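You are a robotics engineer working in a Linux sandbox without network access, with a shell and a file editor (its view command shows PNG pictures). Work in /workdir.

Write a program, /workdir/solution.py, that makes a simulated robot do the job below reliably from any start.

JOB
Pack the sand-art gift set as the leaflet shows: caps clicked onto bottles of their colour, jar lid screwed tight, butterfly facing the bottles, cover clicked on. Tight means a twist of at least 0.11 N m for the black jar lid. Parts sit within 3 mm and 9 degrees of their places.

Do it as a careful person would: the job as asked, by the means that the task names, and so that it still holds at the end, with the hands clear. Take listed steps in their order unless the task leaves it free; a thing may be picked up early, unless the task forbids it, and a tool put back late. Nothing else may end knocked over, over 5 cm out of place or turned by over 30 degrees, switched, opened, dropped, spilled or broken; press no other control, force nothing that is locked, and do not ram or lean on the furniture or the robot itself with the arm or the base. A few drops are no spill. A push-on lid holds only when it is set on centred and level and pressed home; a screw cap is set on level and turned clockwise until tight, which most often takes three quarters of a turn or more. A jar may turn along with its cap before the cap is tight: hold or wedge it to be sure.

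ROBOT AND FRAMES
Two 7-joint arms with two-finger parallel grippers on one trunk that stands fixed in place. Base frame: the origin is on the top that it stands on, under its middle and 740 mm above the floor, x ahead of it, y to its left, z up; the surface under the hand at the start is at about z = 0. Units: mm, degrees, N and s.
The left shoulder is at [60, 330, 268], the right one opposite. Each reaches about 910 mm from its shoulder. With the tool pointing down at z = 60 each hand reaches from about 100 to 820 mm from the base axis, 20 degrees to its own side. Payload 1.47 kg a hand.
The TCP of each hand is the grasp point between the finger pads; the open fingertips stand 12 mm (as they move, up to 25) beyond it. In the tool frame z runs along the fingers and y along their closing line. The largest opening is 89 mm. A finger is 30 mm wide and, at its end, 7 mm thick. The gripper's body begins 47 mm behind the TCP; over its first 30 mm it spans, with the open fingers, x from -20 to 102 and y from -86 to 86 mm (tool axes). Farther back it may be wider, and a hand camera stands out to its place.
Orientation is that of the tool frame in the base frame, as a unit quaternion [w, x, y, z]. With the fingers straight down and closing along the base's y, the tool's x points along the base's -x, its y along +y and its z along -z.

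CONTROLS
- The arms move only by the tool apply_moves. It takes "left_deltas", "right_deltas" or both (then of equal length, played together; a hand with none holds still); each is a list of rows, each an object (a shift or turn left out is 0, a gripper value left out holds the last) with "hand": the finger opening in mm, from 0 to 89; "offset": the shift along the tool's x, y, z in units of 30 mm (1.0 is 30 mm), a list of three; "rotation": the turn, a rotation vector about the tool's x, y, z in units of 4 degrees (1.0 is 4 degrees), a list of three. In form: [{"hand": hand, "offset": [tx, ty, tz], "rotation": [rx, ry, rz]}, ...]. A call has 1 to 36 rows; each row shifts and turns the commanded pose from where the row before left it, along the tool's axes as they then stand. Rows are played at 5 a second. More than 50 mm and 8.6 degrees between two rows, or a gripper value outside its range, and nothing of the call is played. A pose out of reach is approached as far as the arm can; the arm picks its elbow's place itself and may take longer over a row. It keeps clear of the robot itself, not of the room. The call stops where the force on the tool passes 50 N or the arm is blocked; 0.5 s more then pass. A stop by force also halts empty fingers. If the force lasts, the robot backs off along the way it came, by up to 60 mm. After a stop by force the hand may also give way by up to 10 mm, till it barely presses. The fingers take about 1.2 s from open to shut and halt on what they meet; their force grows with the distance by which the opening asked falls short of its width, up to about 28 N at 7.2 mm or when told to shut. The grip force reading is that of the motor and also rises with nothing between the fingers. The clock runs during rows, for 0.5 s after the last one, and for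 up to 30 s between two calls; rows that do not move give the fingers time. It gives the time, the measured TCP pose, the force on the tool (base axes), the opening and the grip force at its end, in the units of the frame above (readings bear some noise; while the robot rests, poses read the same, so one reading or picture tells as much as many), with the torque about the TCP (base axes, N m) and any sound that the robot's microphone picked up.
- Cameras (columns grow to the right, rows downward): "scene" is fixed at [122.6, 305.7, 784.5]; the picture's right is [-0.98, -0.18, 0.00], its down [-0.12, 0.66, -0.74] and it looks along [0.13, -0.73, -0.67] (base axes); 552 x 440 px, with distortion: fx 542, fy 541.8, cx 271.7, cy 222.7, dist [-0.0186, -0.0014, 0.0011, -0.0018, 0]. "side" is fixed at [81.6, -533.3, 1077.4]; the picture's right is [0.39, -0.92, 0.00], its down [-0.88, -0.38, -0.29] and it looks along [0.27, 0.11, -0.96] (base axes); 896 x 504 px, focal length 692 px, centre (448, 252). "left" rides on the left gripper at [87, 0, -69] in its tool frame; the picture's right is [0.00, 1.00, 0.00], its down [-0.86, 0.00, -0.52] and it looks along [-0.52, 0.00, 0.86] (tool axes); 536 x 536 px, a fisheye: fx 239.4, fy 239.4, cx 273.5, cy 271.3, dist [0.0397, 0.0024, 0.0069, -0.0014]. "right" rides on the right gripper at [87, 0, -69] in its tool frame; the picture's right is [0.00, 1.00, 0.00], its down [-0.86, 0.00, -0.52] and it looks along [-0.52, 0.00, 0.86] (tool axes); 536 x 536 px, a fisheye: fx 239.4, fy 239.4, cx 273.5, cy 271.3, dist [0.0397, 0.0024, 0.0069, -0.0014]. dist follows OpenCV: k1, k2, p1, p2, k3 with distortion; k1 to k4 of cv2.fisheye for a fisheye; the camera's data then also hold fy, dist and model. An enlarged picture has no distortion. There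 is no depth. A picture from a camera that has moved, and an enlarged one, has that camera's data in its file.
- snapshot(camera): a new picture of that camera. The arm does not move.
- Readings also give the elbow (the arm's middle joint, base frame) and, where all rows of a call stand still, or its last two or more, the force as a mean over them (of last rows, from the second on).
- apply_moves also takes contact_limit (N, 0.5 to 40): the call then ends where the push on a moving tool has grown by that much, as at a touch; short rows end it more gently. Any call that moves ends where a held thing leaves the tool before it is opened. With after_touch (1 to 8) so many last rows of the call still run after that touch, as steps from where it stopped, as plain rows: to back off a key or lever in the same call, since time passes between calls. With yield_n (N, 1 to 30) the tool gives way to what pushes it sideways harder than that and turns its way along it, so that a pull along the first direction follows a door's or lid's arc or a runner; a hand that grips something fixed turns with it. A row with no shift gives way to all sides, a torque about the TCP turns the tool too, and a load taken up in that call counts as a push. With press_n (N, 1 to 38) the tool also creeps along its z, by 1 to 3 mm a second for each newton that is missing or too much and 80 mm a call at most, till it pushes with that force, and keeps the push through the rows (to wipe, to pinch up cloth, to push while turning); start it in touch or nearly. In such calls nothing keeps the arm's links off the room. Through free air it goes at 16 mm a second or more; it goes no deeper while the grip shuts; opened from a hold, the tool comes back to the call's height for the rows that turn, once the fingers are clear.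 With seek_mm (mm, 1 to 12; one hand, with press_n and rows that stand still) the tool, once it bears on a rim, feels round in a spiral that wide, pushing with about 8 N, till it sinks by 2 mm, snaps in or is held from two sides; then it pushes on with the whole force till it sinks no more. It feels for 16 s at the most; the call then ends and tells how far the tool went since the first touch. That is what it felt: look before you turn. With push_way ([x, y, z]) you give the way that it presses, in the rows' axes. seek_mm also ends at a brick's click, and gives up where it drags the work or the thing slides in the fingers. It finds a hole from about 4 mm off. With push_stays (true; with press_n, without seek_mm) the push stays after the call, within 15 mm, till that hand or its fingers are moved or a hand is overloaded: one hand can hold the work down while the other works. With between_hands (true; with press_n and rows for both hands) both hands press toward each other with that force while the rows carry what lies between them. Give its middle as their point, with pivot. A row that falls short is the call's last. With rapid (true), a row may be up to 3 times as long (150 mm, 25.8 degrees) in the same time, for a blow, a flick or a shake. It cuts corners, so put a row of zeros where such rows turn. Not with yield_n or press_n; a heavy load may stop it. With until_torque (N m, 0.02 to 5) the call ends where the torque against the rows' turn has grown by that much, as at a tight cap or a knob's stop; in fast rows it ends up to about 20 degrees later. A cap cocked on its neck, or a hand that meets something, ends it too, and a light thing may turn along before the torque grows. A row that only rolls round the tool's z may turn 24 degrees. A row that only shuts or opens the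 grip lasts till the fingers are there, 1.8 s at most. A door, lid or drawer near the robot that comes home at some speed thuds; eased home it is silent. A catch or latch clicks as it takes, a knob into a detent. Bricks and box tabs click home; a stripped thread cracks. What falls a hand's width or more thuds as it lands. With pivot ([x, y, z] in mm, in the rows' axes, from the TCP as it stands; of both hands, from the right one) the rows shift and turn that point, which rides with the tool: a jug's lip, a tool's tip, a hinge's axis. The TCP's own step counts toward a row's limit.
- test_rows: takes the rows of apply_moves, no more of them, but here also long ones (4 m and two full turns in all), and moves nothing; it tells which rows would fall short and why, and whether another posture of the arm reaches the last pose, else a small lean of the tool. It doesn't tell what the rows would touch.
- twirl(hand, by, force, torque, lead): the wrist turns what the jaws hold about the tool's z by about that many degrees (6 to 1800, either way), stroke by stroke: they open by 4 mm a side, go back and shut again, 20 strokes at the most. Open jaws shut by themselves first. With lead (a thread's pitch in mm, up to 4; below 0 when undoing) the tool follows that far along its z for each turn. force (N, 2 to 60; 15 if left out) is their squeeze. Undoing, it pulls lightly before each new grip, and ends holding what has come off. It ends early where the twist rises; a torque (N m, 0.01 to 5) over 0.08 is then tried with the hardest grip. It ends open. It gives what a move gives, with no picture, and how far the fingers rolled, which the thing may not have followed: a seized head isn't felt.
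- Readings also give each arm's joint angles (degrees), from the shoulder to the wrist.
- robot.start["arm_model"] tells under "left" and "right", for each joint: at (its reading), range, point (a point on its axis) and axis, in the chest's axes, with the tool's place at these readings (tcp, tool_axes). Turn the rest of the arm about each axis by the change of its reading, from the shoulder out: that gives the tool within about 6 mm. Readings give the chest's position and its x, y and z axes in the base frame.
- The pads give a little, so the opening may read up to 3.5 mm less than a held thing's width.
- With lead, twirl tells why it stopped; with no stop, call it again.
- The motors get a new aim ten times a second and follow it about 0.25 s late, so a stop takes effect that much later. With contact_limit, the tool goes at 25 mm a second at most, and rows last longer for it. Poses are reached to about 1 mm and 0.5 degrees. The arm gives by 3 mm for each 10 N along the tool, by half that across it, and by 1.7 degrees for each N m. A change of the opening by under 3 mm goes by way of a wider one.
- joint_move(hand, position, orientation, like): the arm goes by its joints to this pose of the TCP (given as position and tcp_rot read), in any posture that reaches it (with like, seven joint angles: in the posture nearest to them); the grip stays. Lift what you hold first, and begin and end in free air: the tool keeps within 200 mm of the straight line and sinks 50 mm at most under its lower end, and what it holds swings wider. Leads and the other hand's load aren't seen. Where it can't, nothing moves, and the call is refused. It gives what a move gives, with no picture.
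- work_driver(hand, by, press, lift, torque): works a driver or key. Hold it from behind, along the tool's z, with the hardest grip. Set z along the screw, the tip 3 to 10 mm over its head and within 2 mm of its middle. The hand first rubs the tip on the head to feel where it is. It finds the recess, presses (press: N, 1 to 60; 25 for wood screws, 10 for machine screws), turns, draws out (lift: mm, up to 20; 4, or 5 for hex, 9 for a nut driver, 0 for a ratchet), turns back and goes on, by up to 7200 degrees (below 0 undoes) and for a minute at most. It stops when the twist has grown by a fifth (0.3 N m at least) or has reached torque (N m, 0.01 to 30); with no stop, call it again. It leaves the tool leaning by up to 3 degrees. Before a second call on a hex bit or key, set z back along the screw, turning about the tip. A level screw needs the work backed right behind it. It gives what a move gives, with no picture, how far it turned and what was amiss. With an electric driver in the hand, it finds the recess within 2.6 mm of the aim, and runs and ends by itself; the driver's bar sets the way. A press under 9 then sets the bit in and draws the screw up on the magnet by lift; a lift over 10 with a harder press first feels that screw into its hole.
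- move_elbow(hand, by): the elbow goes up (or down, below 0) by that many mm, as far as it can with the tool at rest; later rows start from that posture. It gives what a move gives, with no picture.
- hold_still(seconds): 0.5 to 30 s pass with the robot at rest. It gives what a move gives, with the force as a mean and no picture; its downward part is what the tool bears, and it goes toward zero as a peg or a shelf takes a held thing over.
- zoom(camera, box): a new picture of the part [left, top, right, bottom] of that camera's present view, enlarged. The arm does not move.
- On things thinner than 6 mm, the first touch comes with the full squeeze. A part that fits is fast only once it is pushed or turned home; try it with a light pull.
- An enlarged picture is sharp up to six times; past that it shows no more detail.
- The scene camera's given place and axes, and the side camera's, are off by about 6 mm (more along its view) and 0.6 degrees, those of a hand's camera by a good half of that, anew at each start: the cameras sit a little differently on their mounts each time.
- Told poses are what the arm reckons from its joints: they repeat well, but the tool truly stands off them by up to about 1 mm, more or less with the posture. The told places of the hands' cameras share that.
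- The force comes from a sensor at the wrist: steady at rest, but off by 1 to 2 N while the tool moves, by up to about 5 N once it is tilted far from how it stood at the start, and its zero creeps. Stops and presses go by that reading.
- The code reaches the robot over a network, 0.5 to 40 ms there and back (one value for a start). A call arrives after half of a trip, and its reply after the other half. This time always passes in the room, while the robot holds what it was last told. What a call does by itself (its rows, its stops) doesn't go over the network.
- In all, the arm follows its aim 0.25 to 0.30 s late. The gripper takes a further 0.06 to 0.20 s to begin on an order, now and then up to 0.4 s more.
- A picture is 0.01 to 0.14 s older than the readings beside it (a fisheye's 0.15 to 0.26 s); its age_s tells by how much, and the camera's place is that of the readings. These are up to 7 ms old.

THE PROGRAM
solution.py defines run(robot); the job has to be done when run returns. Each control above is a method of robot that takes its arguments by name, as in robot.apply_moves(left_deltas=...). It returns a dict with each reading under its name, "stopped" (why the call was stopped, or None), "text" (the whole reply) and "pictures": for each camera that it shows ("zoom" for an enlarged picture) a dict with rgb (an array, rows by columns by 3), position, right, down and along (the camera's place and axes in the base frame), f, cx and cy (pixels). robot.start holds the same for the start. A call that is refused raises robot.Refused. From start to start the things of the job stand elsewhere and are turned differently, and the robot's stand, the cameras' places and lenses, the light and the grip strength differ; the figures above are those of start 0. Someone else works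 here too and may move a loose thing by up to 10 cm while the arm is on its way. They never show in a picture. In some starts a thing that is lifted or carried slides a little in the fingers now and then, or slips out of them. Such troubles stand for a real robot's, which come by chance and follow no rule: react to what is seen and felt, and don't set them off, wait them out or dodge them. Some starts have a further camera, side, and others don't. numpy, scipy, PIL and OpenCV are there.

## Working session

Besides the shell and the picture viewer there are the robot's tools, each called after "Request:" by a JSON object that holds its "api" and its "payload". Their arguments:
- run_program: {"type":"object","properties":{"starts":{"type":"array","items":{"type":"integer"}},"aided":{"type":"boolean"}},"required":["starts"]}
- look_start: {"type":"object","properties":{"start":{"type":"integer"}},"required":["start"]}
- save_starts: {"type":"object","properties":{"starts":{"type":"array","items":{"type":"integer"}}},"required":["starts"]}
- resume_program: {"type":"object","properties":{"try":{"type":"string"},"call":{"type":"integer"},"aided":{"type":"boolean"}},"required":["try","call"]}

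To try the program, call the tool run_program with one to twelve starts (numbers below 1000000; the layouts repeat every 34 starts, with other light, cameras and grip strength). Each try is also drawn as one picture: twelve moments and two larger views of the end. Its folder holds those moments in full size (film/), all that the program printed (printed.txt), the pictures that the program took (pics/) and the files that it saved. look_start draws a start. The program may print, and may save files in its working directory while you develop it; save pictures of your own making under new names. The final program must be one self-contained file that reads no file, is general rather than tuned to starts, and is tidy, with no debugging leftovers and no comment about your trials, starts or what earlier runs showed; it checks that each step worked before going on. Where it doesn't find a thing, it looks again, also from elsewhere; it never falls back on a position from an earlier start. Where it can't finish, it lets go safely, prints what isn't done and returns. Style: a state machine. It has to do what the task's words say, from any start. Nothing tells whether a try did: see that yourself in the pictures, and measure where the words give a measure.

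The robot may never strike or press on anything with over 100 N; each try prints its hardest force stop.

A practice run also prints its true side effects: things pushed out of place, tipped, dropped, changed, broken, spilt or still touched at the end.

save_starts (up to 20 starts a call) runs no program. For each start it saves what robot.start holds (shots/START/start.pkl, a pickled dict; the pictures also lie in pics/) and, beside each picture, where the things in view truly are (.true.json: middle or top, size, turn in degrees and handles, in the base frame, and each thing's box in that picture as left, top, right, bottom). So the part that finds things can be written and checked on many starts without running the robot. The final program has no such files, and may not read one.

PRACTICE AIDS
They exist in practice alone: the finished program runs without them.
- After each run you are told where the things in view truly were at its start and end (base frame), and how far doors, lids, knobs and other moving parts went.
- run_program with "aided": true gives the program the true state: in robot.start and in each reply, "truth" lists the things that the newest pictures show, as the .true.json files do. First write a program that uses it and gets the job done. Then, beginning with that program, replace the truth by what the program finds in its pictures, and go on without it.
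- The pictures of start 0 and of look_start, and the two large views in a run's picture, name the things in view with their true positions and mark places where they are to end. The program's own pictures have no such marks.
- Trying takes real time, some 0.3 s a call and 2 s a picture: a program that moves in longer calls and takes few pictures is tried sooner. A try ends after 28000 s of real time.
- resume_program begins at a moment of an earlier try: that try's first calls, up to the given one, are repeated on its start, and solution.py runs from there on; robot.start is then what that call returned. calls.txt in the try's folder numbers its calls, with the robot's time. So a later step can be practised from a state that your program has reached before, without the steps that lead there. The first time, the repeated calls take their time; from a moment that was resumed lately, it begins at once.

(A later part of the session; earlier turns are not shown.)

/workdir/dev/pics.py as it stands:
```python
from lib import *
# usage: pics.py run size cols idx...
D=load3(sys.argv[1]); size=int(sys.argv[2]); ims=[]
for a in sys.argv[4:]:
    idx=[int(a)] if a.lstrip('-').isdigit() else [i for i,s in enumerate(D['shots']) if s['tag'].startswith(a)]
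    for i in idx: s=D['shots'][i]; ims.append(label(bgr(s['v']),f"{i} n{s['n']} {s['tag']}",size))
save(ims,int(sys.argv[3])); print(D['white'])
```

View /workdir/view/a.png

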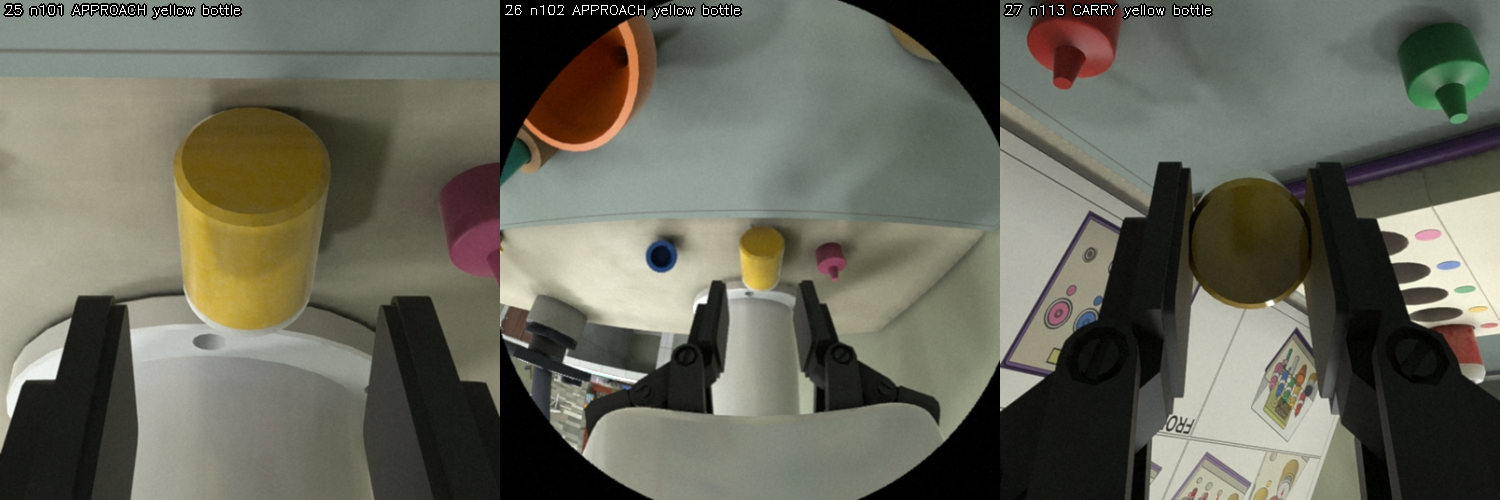

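```bash
cd /workdir/runs; f=037_start237/log.txt; show(){ grep -v -E "^    [a-z ]+ \[|CHOOSE|settled" $f | grep -B$2 -A$3 "$1" | cut -c1-190; echo -----; }; show ">>> TAKE, red cap" 10 8; grep "^    red cap" $f; show ">>> INSPECT, pink cap" 3 32; grep "^    pink cap" $f; show ">>> INSERT, card" 14 26
```

```text
  packed err[-0.9  0.  -0.6] tilt 0/0 
[273 p62 t371 cpu76] INSPECT red cap
  inspect err[ 0.1 -0.3  0.4] tilt 0/0 edges=0.91 paint=0.93
[279 p64 t377 cpu77] PLAN red cap
  plan move=c39 h9 w22 p0 t0/0 r10/11 lift40/40 open32 seat doubtful=None
[279 p64 t377 cpu77] APPROACH red cap
  refit err[-0.6 -0.1 -0.1] tilt 0/0 edges=0.99 paint=0.84 shift=[-0.53  0.24  0.01]
  gone shares={'green cap': 0.0, 'pink cap': 0.9, 'jar': 0.77, 'lid': 0.0, 'tube': 0.92, 'brush': 0.82}
[284 p66 t382 cpu78] TAKE red cap
  grasp err[13.4 89.9 -0.1] tilt 0/0 width=0.00 wanted=22 force=[ 0.3 -0.2 -0.3]
>>> TAKE, red cap: the fingers did not close on it
[290 p66 t390 cpu78] RECOVER red cap
[291 p66 t392 cpu78] SURVEY red cap
[315 p73 t420 cpu87] INSPECT red cap
  inspect err[ 0.3 -0.1 -0.2] tilt 0/0 edges=0.89 paint=0.95
[322 p75 t439 cpu88] PLAN red cap
  plan move=c47 h9 w22 p0 t0/0 r17/11 lift40/40 open32 seat doubtful=None
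[322 p75 t439 cpu88] APPROACH red cap
  refit err[-0.4 -0.1 -0.3] tilt 0/0 edges=0.98 paint=0.88 shift=[-0.59  0.06  0.01]
-----
    red cap [ -44. -164.   25.] err[-0.1 -0.6 -0.4] tilt 0/0
    red cap [ -44. -164.   26.] err[ 0.1 -1.1  0.5] tilt 6/0
    red cap [ -59. -254.   25.] err[-0.4 -0.8  0.3] tilt 4/0
  refit err[-37.4 -28.   34.6] tilt 0/179 edges=0.16 paint=-0.63 shift=[ 0.53 -0.04 -2.8 ]
[515 p110 t653 cpu101] INSPECT pink cap
  inspect err[-48.6 -22.9   4.7] tilt 63/179 edges=0.85 paint=0.27
>>> INSPECT, pink cap: not where it was seen
[521 p112 t659 cpu102] RECOVER pink cap
[522 p112 t662 cpu102] SURVEY pink cap
[544 p119 t683 cpu110] INSPECT pink cap
  inspect err[-0.6 -0.3 11.7] tilt 2/179 edges=0.79 paint=0.90
[551 p121 t698 cpu112] PLAN pink cap
  plan move=c55 h16 w22 p0 t0/0 r10/10 lift70/40 open32 seat doubtful=None
[551 p121 t698 cpu112] APPROACH pink cap
  refit err[-1.6 -1.3  9.6] tilt 0/179 edges=0.80 paint=0.91 shift=[-0.31  0.6   0.03]
  gone shares={'brush': 0.84}
[556 p123 t703 cpu112] TAKE pink cap
  grasp err[-0.6 -1.3  9.6] tilt 0/180 width=21.60 wanted=22 force=[ 0.4 -0.4 -0.3]
[563 p123 t713 cpu112] CARRY pink cap
  in hand err[-1.   0.6 10.3] tilt 0/180 unmoved=0.82 share=0.85 x=[-1.53  0.32  0.05  0.7   0.01]
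[567 p124 t718 cpu112] INSERT pink cap
  in hand err[-1.2  1.5  9.7] tilt 0/180 unmoved=0.77 share=0.82 x=[-1.56  0.31  0.04  0.61  0.01]
  seat share=0.73 x=[1.27 0.62]
  insert err[-0.8  0.6 10.2] tilt 1/179 short=18.80 force=[  0.    0.1 -10.1] sounds=
  seek err[-0.5  0.4  9.9] tilt 1/179 short=18.50 text=None
>>> INSERT, pink cap: it does not go in
[578 p125 t744 cpu113] RECOVER pink cap
[579 p125 t746 cpu113] CARRY pink cap
  in hand err[-1.9  0.2  9.5] tilt 0/180 unmoved=0.73 share=0.81 x=[-1.54  0.28  0.06  0.94 -0.  ]
[582 p126 t749 cpu113] SET_DOWN pink cap
[585 p126 t754 cpu113] RELEASE pink cap
[587 p126 t756 cpu113] INSPECT pink cap
  inspect err[-0.2  0.1 -0. ] tilt 180/180 edges=0.97 paint=0.95
[593 p128 t762 cpu114] PLAN pink cap
  plan move=c59 h3 w22 p140 t40/13 r11/13 lift40/40 open32 stage127[ -80. -204.   29.] doubtful=None
[593 p128 t762 cpu118] APPROACH pink cap
  refit err[-0.2  0.4  0. ] tilt 180/180 edges=0.95 paint=0.89 shift=[0.03 0.28 0.03]
  gone shares={'jar': 0.96, 'lid': 0.82, 'tube': 0.81}
[599 p130 t772 cpu118] TAKE pink cap
-----
    pink cap [-153. -236.   28.] err[ 0.3 -2.6  3. ] tilt 25/0
    pink cap [-154. -232.   28.] err[-0.5  1.5  2.8] tilt 22/0
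    pink cap [-153. -234.   25.] err[-0.3 -0.6 -0.4] tilt 0/0
    pink cap [ 56. -49.  49.] err[-1.7 -1.  12.1] tilt 17/179
  plan move=c46 h5 w12 p10 t10/10 r15/14 lift50/60 open22 seat doubtful=None
[1005 p204 t1307 cpu172] APPROACH card
  refit err[ 0.4 -1.  -0.6] tilt 0/0 edges=0.87 paint=0.97 shift=[-0.39 -0.78 -0.01]
  gone shares={'cover': 0.78}
[1010 p206 t1312 cpu172] TAKE card
  grasp err[ 0.4 -1.  -0.6] tilt 0/0 width=12.10 wanted=12.00 force=[ 0.2 -0.6 -0.4]
[1017 p206 t1321 cpu172] CARRY card
  in hand err[-0.4 -1.4 -0.4] tilt 0/0 unmoved=0.66 share=0.86 x=[-0.28  0.11 -0.01 -6.67 -0.02]
[1021 p207 t1325 cpu172] INSERT card
  in hand err[-0.5 -1.5 -0.4] tilt 0/0 unmoved=0.72 share=0.83 x=[ -4.69   0.06  -0.07 -10.37  -0.03]
  seat share=0.26 x=[0.78 0.1 ]
  insert err[-0.3 -0.8  6.2] tilt 0/0 short=21.72 force=[ 0.1 -0.4  1.1] sounds=
    !! apply_moves stopped: stopped in row 5 (right hand): it sank and bears again, or is held from two sides; the commanded pose is now the measured one
  seek err[ 0.2 -2.   4.7] tilt 8/8 short=12.32 text=stopped in row 5 (right hand): it sank and bears again, or is held from two sides; the commanded pose is now the measured one
>>> INSERT, card: it does not go in
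[1032 p208 t1339 cpu172] RECOVER card
[1033 p208 t1342 cpu173] CARRY card
  in hand err[ 0.   1.2 10.9] tilt 0/0 unmoved=0.49 share=0.71 x=[12.04 -0.08 -0.01  0.28 -0.06]
>>> The card has slid in the fingers.
[1038 p209 t1350 cpu173] CARRY card
  in hand err[ 0.2 -0.8 -1.3] tilt 0/0 unmoved=0.79 share=0.89 x=[-4.69  0.03  0.03 -9.91 -0.01]
[1042 p210 t1357 cpu173] SET_DOWN card
[1045 p210 t1362 cpu173] RELEASE card
[1047 p210 t1364 cpu173] INSPECT card
  inspect err[ 0.   0.  -0.4] tilt 0/0 edges=0.41 paint=0.98
[1053 p212 t1371 cpu174] PLAN card
  plan move=c41 h0 w12 p0 t0/0 r19/12 lift50/60 open22 seat doubtful=None
[1053 p212 t1371 cpu174] APPROACH card
  refit err[-0.3  0.7 -0.4] tilt 0/0 edges=0.76 paint=0.97 shift=[-0.38  0.67 -0.01]
[1057 p213 t1375 cpu174] TAKE card
  grasp err[-0.3  0.7 -0.4] tilt 0/0 width=12.10 wanted=12.00 force=[ 0.5 -0.7  0. ]
[1064 p213 t1384 cpu175] CARRY card
  in hand err[0.2 1.2 0.2] tilt 0/0 unmoved=0.77 share=0.79 x=[1.18 0.11 0.03 0.36 0.09]
[1068 p214 t1389 cpu175] INSERT card
  in hand err[-0.6  1.2 -0.5] tilt 0/0 unmoved=0.74 share=0.75 x=[1.51 0.13 0.05 0.54 0.  ]
  seat share=0.29 x=[0.58 0.79]
  insert err[-0.4  1.  -0.6] tilt 0/1 short=14.95 force=[ 0.   0.1 -0.1] sounds=
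    !! apply_moves stopped: stopped in row 5 (right hand): it sank and bears again, or is held from two sides; the commanded pose is now the measured one
  seek err[-0.5  2.  -1.1] tilt 3/8 short=6.45 text=stopped in row 5 (right hand): it sank and bears again, or is held from two sides; the commanded pose is now the measured one
[1079 p215 t1404 cpu175] RELEASE card
[1081 p215 t1406 cpu175] CHECK card
-----
```

```bash
cd /workdir/runs; for f in 03[3-7]*/log.txt; do awk -v r=${f:4:8} '/^\[/{st=$0} st~/(INSERT|CHECK) card/ && /^  (seat|insert|seek|refit)/{printf "%s %s | ", (n++?"":r), substr($0,3,58)} END{if(n)print ""}' $f; done | sed 's/  */ /g; s/force=[^|]*//g; s/edges=[^|]*//g' | cut -c1-330; echo; grep -c "^  seek" 03[67]*/log.txt | tr '\n' ' '; for f in 03[67]*/log.txt; do awk '/^\[/{st=$0} /^  seek/{print substr(st,index(st,"]")+2), substr($0,1,60)}' $f; done;  f=037_start237/log.txt; grep -v -E "^    [a-z ]+ \[|CHOOSE|settled" $f | grep -B24 ">>> INSPECT, pink cap" | cut -c1-170
```

```text
start139 seat share=0.54 x=[1.04 0.98] | insert err[ 0. -0.5 -0.2] tilt 0/0 short=0.36 | refit err[-0.5 -1.2 -1.9] tilt 0/0 | 
start140 seat share=0.70 x=[1.11 0.49] | insert err[ 0.3 -0.8 -1.1] tilt 0/0 short=-0.67 | refit err[ 0.3 -0.7 -1.4] tilt 0/0 | 
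start146 seat share=0.70 x=[0.94 0.84] | insert err[-0.1 -0.7 -0.3] tilt 0/0 short=0.20 | refit err[-0.3 -1.1 -2.3] tilt 0/0 | 
start151 seat share=0.61 x=[0.53 1.16] | insert err[0.7 0.5 0.2] tilt 0/0 short=0.44 | refit err[0.6 0.8 0.2] tilt 1/0 | 
start170 seat share=0.35 x=[0.55 0.24] | insert err[ 0. -1.3 -0.4] tilt 0/0 short=0.02 | refit err[-0.4 -1.4 -0.7] tilt 0/0 | 
start180 seat share=0.75 x=[1.29 0.42] | insert err[-0.3 -0.8 -0.8] tilt 0/0 short=0.09 | refit err[-0.6 -0.4 -2.2] tilt 0/0 | 
start181 seat share=0.65 x=[-0.31 0.62] | insert err[-1.1 -1.8 0.1] tilt 1/1 short=15.32 | seek err[-0.6 -2.5 -0.6] tilt 6/8 short=6.92 text=stopped | refit err[-1.6 -3.7 -3.3] tilt 1/8 | seat share=0.48 x=[0.79 1.53] | insert err[-0.7 -1.2 -1.1] tilt 0/1 short=13.15 | seek err[-0.2 -2.6 -3.5] tilt 1/8 short=4.75 text=None | ref
start184 seat share=0.71 x=[0.7 0.72] | insert err[-0.3 -0.8 -0.3] tilt 0/0 short=15.39 | seek err[-0.3 -1.4 -1.6] tilt 6/8 short=6.89 text=stopped | refit err[-0.3 -1.9 -4.4] tilt 4/8 | seat share=0.71 x=[0.93 0.81] | insert err[-0.9 -0.2 -0.6] tilt 0/0 short=15.09 | seek err[-0.6 0.5 -0.5] tilt 1/2 short=0.19 text=stopped | re
start202 seat share=0.49 x=[0.78 0.68] | insert err[ 0.2 -0. -0.2] tilt 0/0 short=0.55 | refit err[ 0.5 -0.3 -1.8] tilt 0/0 | 
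start210 seat share=0.38 x=[0.77 0.58] | insert err[ 0.3 -1.5 0.2] tilt 0/0 short=16.50 | seek err[-0.2 -1.9 0.2] tilt 0/0 short=0.50 text=stopped | refit err[ 0.1 -1.5 -1.7] tilt 0/0 | 
start213 seat share=0.32 x=[0.99 0.88] | insert err[-0.4 0.9 -0. ] tilt 0/0 short=15.55 | seek err[-0.5 0.3 0.3] tilt 1/1 short=-0.15 text=None | refit err[-0.9 0.1 -2.1] tilt 0/0 | 
start220 seat share=0.53 x=[1.03 0.36] | insert err[-0.5 -0.8 -0.6] tilt 0/0 short=0.23 | refit err[-0.4 -0.7 -2.6] tilt 0/0 | 
start221 seat share=0.48 x=[ 1.15 -0.47] | insert err[ 0.2 0. -0.6] tilt 0/0 short=-0.01 | refit err[ 0.1 1. -2.4] tilt 1/0 | 
start222 seat share=0.58 x=[1. 0.35] | insert err[ 0.9 -2. -0.3] tilt 0/0 short=0.13 | refit err[ 1.4 -2.2 -2.1] tilt 0/0 | 
start234 seat share=0.65 x=[1.14 0.76] | insert err[-0.9 -0.6 -0.8] tilt 0/0 short=-0.31 | refit err[-0.2 -1.4 -1.7] tilt 0/0 | 
start237 seat share=0.26 x=[0.78 0.1 ] | insert err[-0.3 -0.8 6.2] tilt 0/0 short=21.72 | seek err[ 0.2 -2. 4.7] tilt 8/8 short=12.32 text=stopped | seat share=0.29 x=[0.58 0.79] | insert err[-0.4 1. -0.6] tilt 0/1 short=14.95 | seek err[-0.5 2. -1.1] tilt 3/8 short=6.45 text=stopped | refit err[-0.3 -0.4 -2.6] tilt 2/8 | seat s

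036_start170/log.txt:0 036_start179/log.txt:0 036_start180/log.txt:2 036_start181/log.txt:3 036_start184/log.txt:2 036_start202/log.txt:0 037_start210/log.txt:1 037_start213/log.txt:1 037_start220/log.txt:0 037_start221/log.txt:1 037_start222/log.txt:0 037_start232/log.txt:0 037_start234/log.txt:0 037_start237/log.txt:4 INSERT tube   seek err[-0.3 -0.5 -0.5] tilt 0/0 short=-0.06 text=stopped
INSERT brush   seek err[ 0.3 -0.1 -0.3] tilt 0/1 short=0.15 text=stopped 
INSERT tube   seek err[-0.3 -1.3 -0.4] tilt 1/12 short=2.41 text=stopped
INSERT card   seek err[-0.6 -2.5 -0.6] tilt 6/8 short=6.92 text=stopped 
INSERT card   seek err[-0.2 -2.6 -3.5] tilt 1/8 short=4.75 text=None
INSERT card   seek err[-0.3 -1.4 -1.6] tilt 6/8 short=6.89 text=stopped 
INSERT card   seek err[-0.6  0.5 -0.5] tilt 1/2 short=0.19 text=stopped 
INSERT card   seek err[-0.2 -1.9  0.2] tilt 0/0 short=0.50 text=stopped 
INSERT card   seek err[-0.5  0.3  0.3] tilt 1/1 short=-0.15 text=None
INSERT yellow cap   seek err[ 0.6 -1.  -0.1] tilt 0/2 short=0.51 text=stopped 
INSERT pink cap   seek err[-0.5  0.4  9.9] tilt 1/179 short=18.50 text=None
INSERT card   seek err[ 0.2 -2.   4.7] tilt 8/8 short=12.32 text=stopped
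INSERT card   seek err[-0.5  2.  -1.1] tilt 3/8 short=6.45 text=stopped 
INSERT card   seek err[ 0.4  0.2 -1.2] tilt 0/0 short=-0.58 text=stopped
  packed err[-0.9  1.  -0.6] tilt 0/0 
[478 p103 t611 cpu99] INSPECT pink cap
  inspect err[ 0.1 -0.1  0. ] tilt 1/0 edges=0.74 paint=0.95
[484 p105 t618 cpu100] PLAN pink cap
  plan move=c57 h9 w22 p0 t0/0 r30/8 lift40/40 open32 seat doubtful=None
[484 p105 t618 cpu100] APPROACH pink cap
  refit err[-0.7 -0.1 -0.3] tilt 0/0 edges=0.91 paint=0.91 shift=[-0.8   0.04  0.02]
  gone shares={'jar': 0.88, 'lid': 0.52, 'tube': 0.92}
[490 p107 t624 cpu100] TAKE pink cap
  grasp err[-0.7  0.9 -0.3] tilt 0/0 width=21.60 wanted=22 force=[ 0.2 -0.3 -0.4]
[497 p107 t633 cpu100] CARRY pink cap
  in hand err[ -1.4  -3.2 -45. ] tilt 0/3 unmoved=0.26 share=0.27 x=[-0.85  0.01  0.04  0.86  0.  ]
[500 p108 t636 cpu100] INSERT pink cap
  in hand err[ -1.1  -3.  -45.6] tilt 0/3 unmoved=0.32 share=0.34 x=[-0.16  0.1   0.05  2.41  0.02]
  seat share=0.65 x=[ 1.32 -0.28]
  insert err[ -0.4  -3.2 -45.5] tilt 0/3 short=5.10 force=[-0.2  0.   1. ] sounds=
[508 p109 t645 cpu101] CLICK pink cap
  click err[ -0.8  -3.4 -45.8] tilt 0/3 force=[-4.5  0.6 13. ] sounds=
  click err[ -0.5  -3.5 -45.7] tilt 0/3 force=[-7.4  0.4 19.7] sounds=
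[511 p109 t649 cpu101] RELEASE pink cap
[513 p109 t652 cpu101] CHECK pink cap
  refit err[-37.4 -28.   34.6] tilt 0/179 edges=0.16 paint=-0.63 shift=[ 0.53 -0.04 -2.8 ]
[515 p110 t653 cpu101] INSPECT pink cap
  inspect err[-48.6 -22.9   4.7] tilt 63/179 edges=0.85 paint=0.27
>>> INSPECT, pink cap: not where it was seen
```

```bash
cd /workdir/runs; for f in 03[67]*/log.txt; do awk -v r=${f:9:3} '/^\[/{st=$0} /^  in hand/{match($0,/share=[0-9.]+/); print substr($0,RSTART+6,RLENGTH-6), r, substr(st,index(st,"]")+2), $0}' $f; done | sort -n | head -24 | cut -c1-160; cd ../dev; python3 pics.py 037_start237 440 3 105 107 108 109 120 123
```

```text
0.27 237 CARRY pink cap   in hand err[ -1.4  -3.2 -45. ] tilt 0/3 unmoved=0.26 share=0.27 x=[-0.85  0.01  0.04  0.86  0.  ]
0.34 237 INSERT pink cap   in hand err[ -1.1  -3.  -45.6] tilt 0/3 unmoved=0.32 share=0.34 x=[-0.16  0.1   0.05  2.41  0.02]
0.38 179 CARRY tube   in hand err[ 1.2 -0.2  0.7] tilt 90/90 unmoved=0.40 share=0.38 x=[ 1.41  0.18  0.01 -0.46 -0.  ]
0.38 181 CARRY lid   in hand err[-2.4 -0.9 -9.8] tilt 0/31 unmoved=0.29 share=0.38 x=[-0.99 -0.05 -0.06  5.51  0.05]
0.44 181 INSERT lid   in hand err[-1.9 -0.3 -9.5] tilt 0/31 unmoved=0.43 share=0.44 x=[-0.71  0.03  0.02  2.99 -0.01]
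0.48 170 CARRY tube   in hand err[-0.5 -1.2 -0.2] tilt 0/0 unmoved=0.44 share=0.48 x=[-3.77 -0.1  -0.02 -2.66  0.04]
0.56 213 INSERT green bottle   in hand err[-0.4  0.8 -0.2] tilt 0/0 unmoved=0.55 share=0.56 x=[-0.09 -0.13  0.08  0.23  0.02]
0.58 170 INSERT blue bottle   in hand err[-0.3 -1.2  0.9] tilt 0/0 unmoved=0.59 share=0.58 x=[ 0.31 -0.05  0.25  0.09  0.05]
0.58 237 INSERT blue bottle   in hand err[-0.2 -0.   1.2] tilt 0/0 unmoved=0.57 share=0.58 x=[ 0.34 -0.1  -0.    0.4   0.08]
0.59 202 CARRY tube   in hand err[ 0.1 -0.6 -0.4] tilt 0/0 unmoved=0.56 share=0.59 x=[-2.9  -0.03 -0.03 -0.87  0.03]
0.61 181 INSERT blue bottle   in hand err[-0.4 -1.   0.9] tilt 0/1 unmoved=0.60 share=0.61 x=[-0.   -0.15 -0.48  0.19 -0.12]
0.63 237 INSERT green bottle   in hand err[0.4 0.  0.4] tilt 0/0 unmoved=0.63 share=0.63 x=[-0.04  0.14  0.01 -0.01 -0.06]
0.63 237 INSERT tube   in hand err[ 0.3 -0.1 -0. ] tilt 0/0 unmoved=0.62 share=0.63 x=[ 1.15 -0.1  -0.    0.31  0.07]
0.65 213 INSERT tube   in hand err[ 0.7  0.1 -0. ] tilt 0/1 unmoved=0.63 share=0.65 x=[-1.52 -0.11 -0.05 -1.83  0.12]
0.66 202 INSERT tube   in hand err[ 0.8 -0.9 -0.2] tilt 0/0 unmoved=0.61 share=0.66 x=[7.56 0.03 0.04 3.12 0.03]
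0.66 222 INSERT blue bottle   in hand err[ 0.4 -0.6  0.5] tilt 0/0 unmoved=0.66 share=0.66 x=[-0.06 -0.05  0.18  0.07  0.13]
0.66 237 CARRY tube   in hand err[0.5 0.1 0.1] tilt 0/0 unmoved=0.59 share=0.66 x=[-1.64 -0.13  0.   -1.27  0.06]
0.67 181 CARRY tube   in hand err[-0.6 -0.9  0. ] tilt 0/0 unmoved=0.62 share=0.67 x=[-0.73 -0.04 -0.35 -0.89  0.38]
0.67 213 CARRY jar   in hand err[-1.3 -0.2 -0.7] tilt 0/0 unmoved=0.65 share=0.67 x=[ 0.03  0.01  0.09  1.53 -0.02]
0.69 170 INSERT jar   in hand err[ 0.4 -1.1 -0.2] tilt 0/0 unmoved=0.68 share=0.69 x=[-0.17 -0.42  0.33  1.35  0.13]
0.69 221 INSERT pink bottle   in hand err[ 0.3 -0.1  0.2] tilt 0/0 unmoved=0.71 share=0.69 x=[ 0.97  0.37  0.49  0.37 -0.05]
0.69 237 INSERT funnel   in hand err[-0.6 -0.1  2. ] tilt 0/1 unmoved=0.68 share=0.69 x=[ 1.39  0.06  0.06 -1.35  0.22]
0.70 210 INSERT tube   in hand err[ 0.6  0.5 -0.2] tilt 0/1 unmoved=0.69 share=0.70 x=[ 0.92 -0.06 -0.23  0.38 -0.02]
0.70 220 INSERT blue bottle   in hand err[ 0.1 -0.2  0.5] tilt 0/0 unmoved=0.70 share=0.70 x=[ 0.07  0.07  0.07  0.06 -0.15]
[117.69 116.16 103.81]
```

View /workdir/view/a.png

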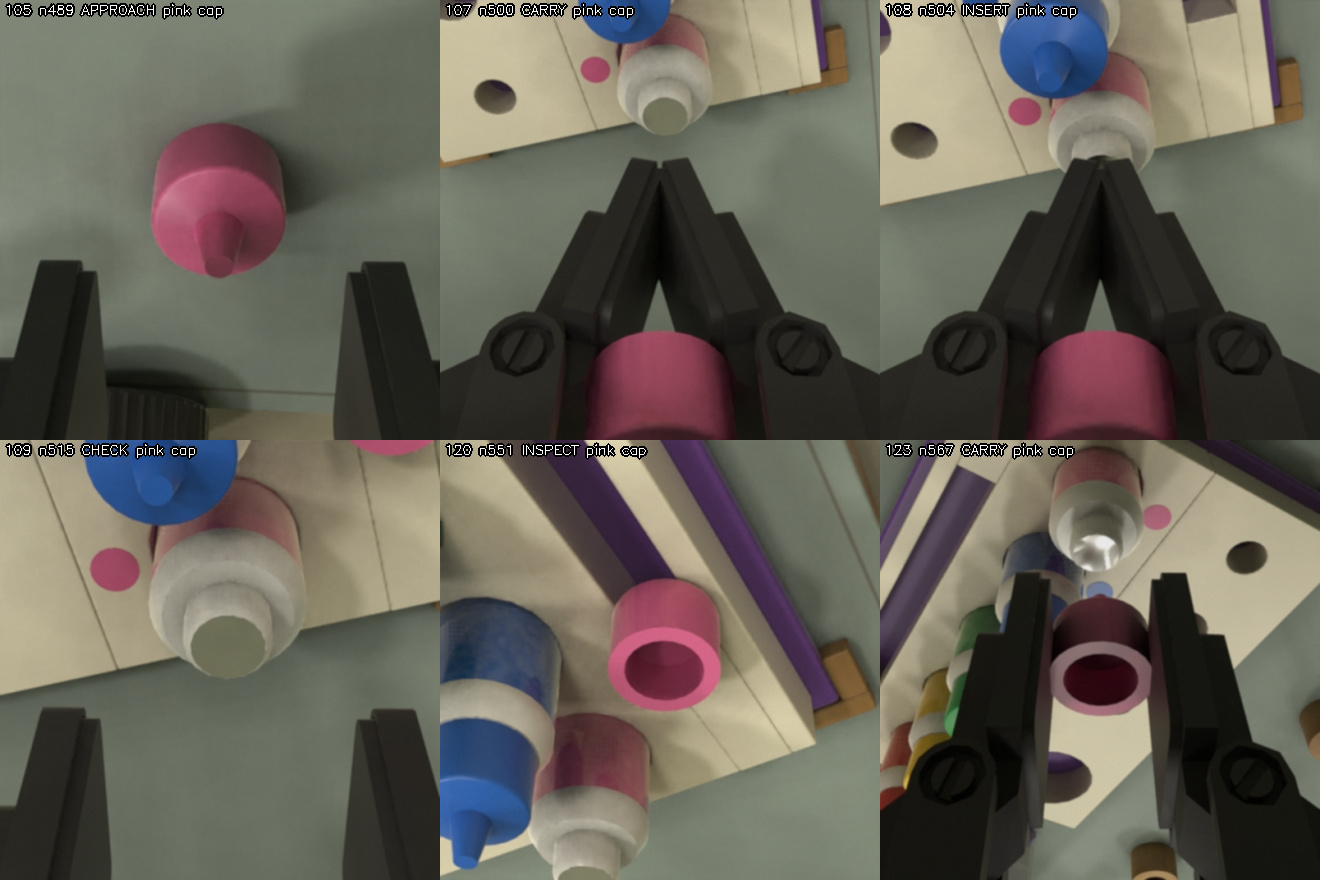

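```bash
cd /workdir; wc -l src/*; cat src/80_job.py
```

```text
    12 src/00_head.py
   130 src/10_geometry.py
   169 src/20_body.py
   252 src/30_motion.py
    68 src/40_views.py
   241 src/45_shapes.py
    50 src/48_fitting.py
    86 src/50_room.py
   193 src/52_finding.py
   124 src/60_planner.py
   201 src/65_world.py
   170 src/70_scout.py
   335 src/80_job.py
  2031 total
# ---------------------------------------------------------------- the job

State = Enum("State", "FIND_TRAY CALIBRATE SURVEY CHOOSE AUDIT INSPECT PLAN APPROACH TAKE CARRY SET_DOWN INSERT "
                      "CLICK RELEASE SCREW CHECK RECOVER FINISH DONE")
PARKED = np.array([-45, -10, 0, 110, 0, 80, -135.0])
MOST_TRIES, MOST_TROUBLES = 10, 8
ENTRY_DEPTH = {CAP: 9, LID: 8}  # how far a part goes down over its host; the others go into the tray
LOOSE_HEIGHT = {CAP: 3, LID: 4, COVER: 3}  # how far it stands above its seat till it is fastened
CLICK_FORCES = {CAP: (14, 19), COVER: (14, 22, 30, 38)}
TIGHTENING_TWISTS = (0.19, 0.19, 0.19, 0.17, 0.16, 0.15, 0.14)
FROM_ABOVE = Hold(Pose((0, 0, fingertip(40.4) + 1.5), DOWN).inverse(), 40.4, 0)


class Job:
    """The state machine. Each state is a method that does one step, checks it and names the next state."""

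    def __init__(self, robot):
        self.robot, self.arm, self.idle_arm = robot, Arm(robot, "right"), Arm(robot, "left")
        self.parts, self.world, self.scout = gift_set(), None, None
        self.part = self.move = self.hold = None
        self.state, self.troubles, self.audited = State.FIND_TRAY, 0, False

    def run(self):
        while self.state is not State.DONE:
            note("state", self.part, None, state=self.state.name)
            try:
                self.state = getattr(self, self.state.name.lower())()
            except (Trouble, self.robot.Refused) as trouble:
                print(f"{self.state.name}, {self.part.name if self.part else 'start'}: {trouble}")
                self.troubles += 1
                self.state = (State.DONE if self.state is State.FINISH else
                              State.RECOVER if self.troubles < MOST_TROUBLES else State.FINISH)
        left = [part.name for part in self.parts if not part.packed]
        print("Not done: " + ", ".join(left) if left else "The gift set is packed.")

    # ---- getting to know the place

    def find_tray(self):
        views = [self.arm.first_view, self.idle_arm.first_view]
        for shift in (-120, -120, 360, None):
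            score, tray = max(map(spot_tray, views), key=lambda pair: pair[0])
            note("tray", None, tray, score=score)
            if score > 0.45:
                self.world = World(Room(tray), self.parts, self.arm, self.idle_arm)
                self.scout = Scout(self.world)
                return State.CALIBRATE
            if shift:
                self.idle_arm.line(self.idle_arm.aim + shift * Y, contact_limit=8)
                self.idle_arm.rest()
                views = [self.idle_arm.snapshot()]
        print("The tray is nowhere to be seen.")
        return State.DONE

    def calibrate(self):
        """Parks the idle arm, and measures the tray's place and how the camera sits on the working hand."""
        World(self.world.room, self.parts, self.idle_arm, self.arm).go_to(PARKED)
        self.arm.grip(0)
        views = self.scout.tray_views(TRAY_LOOKOUTS)
        mount_error, tray, share = calibrate(views, spot_tray(views[1])[1])
        note("calibrated", None, tray, share=share, error=mount_error)
        if share < 0.4:
            raise Trouble("the tray's holes do not show clearly")
        self.arm.mount_error, self.world.room = mount_error, Room(tray)
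        return State.SURVEY

    def survey(self):
        self.arm.grip(0)
        for _ in range(3):
            self.scout.survey()
            note("survey", None, None, parts=self.parts)
            if all(part.pose for part in self.parts):
                break
        return State.CHOOSE

    def choose(self):
        part = next((part for part in self.parts if not part.packed), None)
        if part is not self.part:
            self.part, self.troubles, self.arm.shunned = part, 0, []
        if part is None or part.tries >= MOST_TRIES:
            return State.FINISH
        if part.pose is None:
            raise Trouble("not found")
        return State.AUDIT if part.shape is COVER and not self.audited else State.INSPECT

    def audit(self):
        """Makes sure that everything is still in its place before the cover goes on."""
        missing = self.scout.gone([part for part in self.parts if part.packed], self.scout.tray_views(TRAY_LOOKOUTS[:3]))
        for part in missing:
            part.packed = False
        self.audited = True
        return State.CHOOSE

    # ---- taking a part

    def inspect(self):
        part = self.part
        part.tries += 1
        if not self.scout.inspect(part):
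            raise Trouble("not where it was seen")
        sideways, above, turned = self.world.off_seat(part)
        if part.fastened and part.shape in CLICK_FORCES and sideways < 8 and above < 8:
            return self.packed()
        if sideways < 2.5 and turned < 7 and above < LOOSE_HEIGHT.get(part.shape, 0) + 2.5:
            if part.shape not in LOOSE_HEIGHT or part.fastened and above < 1.5:
                return self.packed()
            if part.shape is LID:
                return State.SCREW
        return State.PLAN

    def plan(self):
        """Chooses a move, and looks closely at the parts that the hand will pass narrowly."""
        for _ in self.parts:
            self.move = self.world.plan(self.part)
            doubtful = self.world.doubtful(self.part, self.move)
            note("plan", self.part, None, move=self.move, doubtful=doubtful and doubtful.name)
            if doubtful is None:
                break
            if not self.scout.inspect(doubtful):
                raise Trouble(f"the {doubtful.name} is not where it was seen")
        if self.move is None:
            raise Trouble("no way to take it")
        return State.APPROACH

    def approach(self):
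        """Goes to just above the part, and makes sure that it and its neighbours have not been moved."""
        part, take = self.part, self.move.take
        self.arm.grip(take.opening)
        self.world.go_to(take.posture)
        pose = self.scout.refit(part, SLIGHTLY)
        if pose is None:
            raise Trouble("no longer there")
        near = [other for other in self.parts if other.pose and other is not part and not other.packed
                and np.linalg.norm(other.middle - part.middle) < 220]
        for other in self.scout.gone(near, [self.arm.snapshot()]) if near and self.troubles < 3 else ():
            raise Trouble(f"the {other.name} is no longer there")
        self.move = self.move._replace(take=take._replace(tool=pose @ part.pose.inverse() @ take.tool))
        part.move_to(pose, exact=True)
        return State.TAKE

    def take(self):
        take = self.move.take
        self.grasp(take.tool, self.move.hold)
        self.hold = self.move.hold
        self.arm.line(take.tool + take.lift * UP, 12)
        self.check_hold()
        return State.CARRY

    def grasp(self, tool, hold):
        self.arm.place(tool + 36 * UP)
        if self.arm.lower(tool, 7, step=5) > 2.5:
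            raise Trouble("the fingers met something on their way down")
        self.arm.grip(0)
        self.arm.rest()
        note("grasp", self.part, tool @ hold.pose, width=self.arm.width, wanted=hold.width, force=self.arm.force)
        if not -4 < self.arm.width - hold.width < 3 or self.arm.width < 2:
            self.arm.grip(hold.width + SPARE_OPENINGS[1])
            raise Trouble("the fingers did not close on it")

    def is_held(self):
        return self.hold is not None and self.arm.width > max(self.hold.width - 5, 2)

    def check_hold(self):
        self.arm.rest()
        if not self.is_held():
            raise Trouble("it slipped out of the fingers")

    # ---- putting it down

    def look_at_hold(self):
        """Measures how the part sits in the fingers, in a view that also shows what is below it."""
        self.check_hold()
        middle = (self.arm.pose @ self.hold.pose).at(self.part.shape.middle)
        view = self.arm.zoom(middle - 10 * UP, self.part.shape.size + 28)
        self.hold = self.scout.in_hand(self.part, self.hold, view)
        return view

    def put_pose(self):
        return self.move.put.part @ self.hold.pose.inverse()

    def carry(self):
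        self.world.go_to(self.move.put.posture, self.part, self.hold)
        self.look_at_hold()
        change = self.move.put.tool.inverse() @ self.put_pose()
        if np.linalg.norm(change.p) > 5 or np.linalg.norm(turn_of(change.R)) > 5:
            print(f"The {self.part.name} has slid in the fingers.")
            self.move = self.world.plan_put(self.part, self.hold, self.move.seats)
            return State.CARRY
        return State.INSERT if self.move.seats else State.SET_DOWN

    def set_down(self):
        part, tool = self.part, self.put_pose()
        self.arm.place(tool + 20 * UP)
        if self.arm.lower(tool + -5 * UP, 3, step=2) > 17:
            self.world.unknown.append(Solid.cylinder(Pose(self.move.put.part.p * [1, 1, 0]), 15, 0, 25))
            raise Trouble("something is in the way")
        pose = self.move.put.part
        if pose.tilt <= part.shape.lean + 1:
            pose = Pose(np.append(pose.p[:2], self.world.room.floor(pose.p)), shortest_turn(pose.axis, UP) @ pose.R)
        part.move_to(pose)
        part.staged = True
        return State.RELEASE

    def insert(self):
        """Lines the part up just above its seat and lowers it in; feels for the way in if it bears on the rim."""
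        part, arm = self.part, self.arm
        depth = ENTRY_DEPTH.get(part.shape, TRAY_TOP - WELL_FLOOR)
        hover = (depth + 7) * UP
        arm.place(self.put_pose() + hover)
        view = self.look_at_hold()
        tool = self.put_pose() + self.scout.seat_shift(part, self.hold, view)
        arm.place(tool + hover)
        arm.tare()
        allowed = LOOSE_HEIGHT.get(part.shape, 1) + 2.5
        short = arm.lower(tool + -4 * UP, 6, step=2.5) - 4
        note("insert", part, arm.pose @ self.hold.pose, short=short, force=arm.force - arm.free_force, sounds=arm.sounds)
        if short > allowed and not arm.heard_click():
            arm.press(10, seek_mm=4)
            short = arm.pose.p[2] - tool.p[2]
            note("seek", part, arm.pose @ self.hold.pose, short=short, text=arm.stopped)
            arm.ease()
        self.check_hold()
        if short > max(allowed, depth - 7) and not arm.heard_click():
            raise Trouble("it does not go in")
        part.move_to(self.move.put.part + LOOSE_HEIGHT[LID] * (part.shape is LID) * UP, exact=True)
        return State.CLICK if part.shape in CLICK_FORCES else State.RELEASE

    def click(self):
        """Presses a cap or the cover home, harder till it is heard to click."""
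        for force in CLICK_FORCES[self.part.shape]:
            self.arm.press(force)
            note("click", self.part, self.arm.pose @ self.hold.pose, force=self.arm.force - self.arm.free_force, sounds=self.arm.sounds)
            self.part.fastened = self.arm.heard_click()
            if self.part.fastened:
                break
        self.arm.ease()
        return State.RELEASE

    def release(self):
        self.let_go(self.move.put)
        if not self.move.seats:
            return State.CHOOSE
        return State.SCREW if self.part.shape is LID else State.CHECK

    def let_go(self, station):
        self.arm.grip(station.opening)
        self.hold = None
        if self.arm.width < station.opening - 3:
            self.arm.rest()
        if not self.arm.line(self.arm.aim + station.lift * UP, 15):
            raise Trouble("the hand does not come free")

    def screw(self):
        """Turns the lid on in strokes. The hand presses down all the while, so that the jar stays still."""
        lid, arm = self.part, self.arm
        station = self.world.home(lid).best_station(FROM_ABOVE)
        if station is None:
            raise Trouble("no room to turn it")
        arm.grip(station.opening)
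        self.world.go_to(station.posture)
        pose = self.scout.refit(lid, SLIGHTLY)
        if pose is None:
            raise Trouble("it is not on the jar")
        arm.tare()
        grip = Pose(pose.p, spin(2, arm.q[6] + 75) @ station.part.R) @ FROM_ABOVE.pose.inverse()
        self.grasp(grip, FROM_ABOVE)
        lowest = self.world.seat(lid).p[2] - pose.p[2]
        for strokes in range(6):
            if self.stroke(grip + max(-1.2 * strokes, lowest) * UP, 10, 0.07, 10):
                break
        force = 19
        for twist in TIGHTENING_TWISTS:
            lid.fastened = self.stroke(grip + lowest * UP, force, twist, 4)
            if lid.fastened:
                break
            force += 2 if arm.pose.p[2] > grip.p[2] + lowest - 5 else -3
        lid.move_to(self.world.seat(lid), exact=True)
        self.let_go(station)
        return State.CHECK

    def stroke(self, grip, force, twist, speed):
        """Takes the lid anew and turns it. Tells whether the twist was reached, with the fingers still on it."""
        arm = self.arm
        if np.linalg.norm(turn_of(grip.R.T @ arm.pose.R)) + np.linalg.norm(grip.p - arm.pose.p) > 2:
            arm.grip(FROM_ABOVE.width + SPARE_OPENINGS[0])
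            arm.aim = arm.pose
            arm.line(grip)
            arm.grip(0)
        arm.press(force, [{}] * 3 + [{"rotation": [0, 0, speed / 4]}] * 15, until_torque=twist)
        reached = "torque" in str(arm.stopped) and arm.pose.p[2] > grip.p[2] - 13
        note("stroke", None, None, press=force, until=twist, turned=turn_of(grip.R.T @ arm.pose.R)[2], twist=arm.torque[2], force=arm.force, dz=arm.pose.p - grip.p, q7=arm.q[6], reached=reached)
        arm.ease()
        return reached

    def check(self):
        """Looks whether the part sits at its seat. In doubt, it is inspected from all sides."""
        part = self.part
        pose = self.scout.refit(part, IN_SEAT)
        if pose is None or pose is part.pose or part.shape in LOOSE_HEIGHT and not part.fastened:
            return State.INSPECT
        part.move_to(pose, exact=True)
        sideways, above, turned = self.world.off_seat(part)
        return self.packed() if sideways < 2.2 and abs(above) < 1.5 and turned < 6 else State.INSPECT

    def packed(self):
        part = self.part
        part.move_to(self.world.seat(part), exact=True)
        part.packed = True
        note("packed", part, part.pose)
        return State.CHOOSE

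    # ---- when something goes wrong, and the end

    def recover(self):
        """Backs away upward. What is still in the hand is put down, and then everything is looked at again."""
        self.arm.shunned.append(self.arm.goal)
        if self.world.room.floor(self.arm.pose.p) + 150 > self.arm.pose.p[2]:
            self.arm.line(self.arm.aim + 45 * UP, 8, contact_limit=10)
        if self.is_held():
            self.move = self.world.plan_put(self.part, self.hold, False)
            return State.CARRY
        self.hold = None
        return State.SURVEY if self.arm.mount_error.any() else State.CALIBRATE

    def finish(self):
        """Lets go of whatever is in the hand, low down, and takes the hand clear."""
        if self.is_held():
            self.arm.lower(self.arm.aim + -self.arm.aim.p[2] * UP, 4)
            self.arm.grip(self.hold.width + SPARE_OPENINGS[0])
            self.arm.line(self.arm.aim + 60 * UP)
        self.scout.go_to_lookout(*LOOKOUTS[3])
        return State.DONE


def run(robot):
    Job(robot).run()
```

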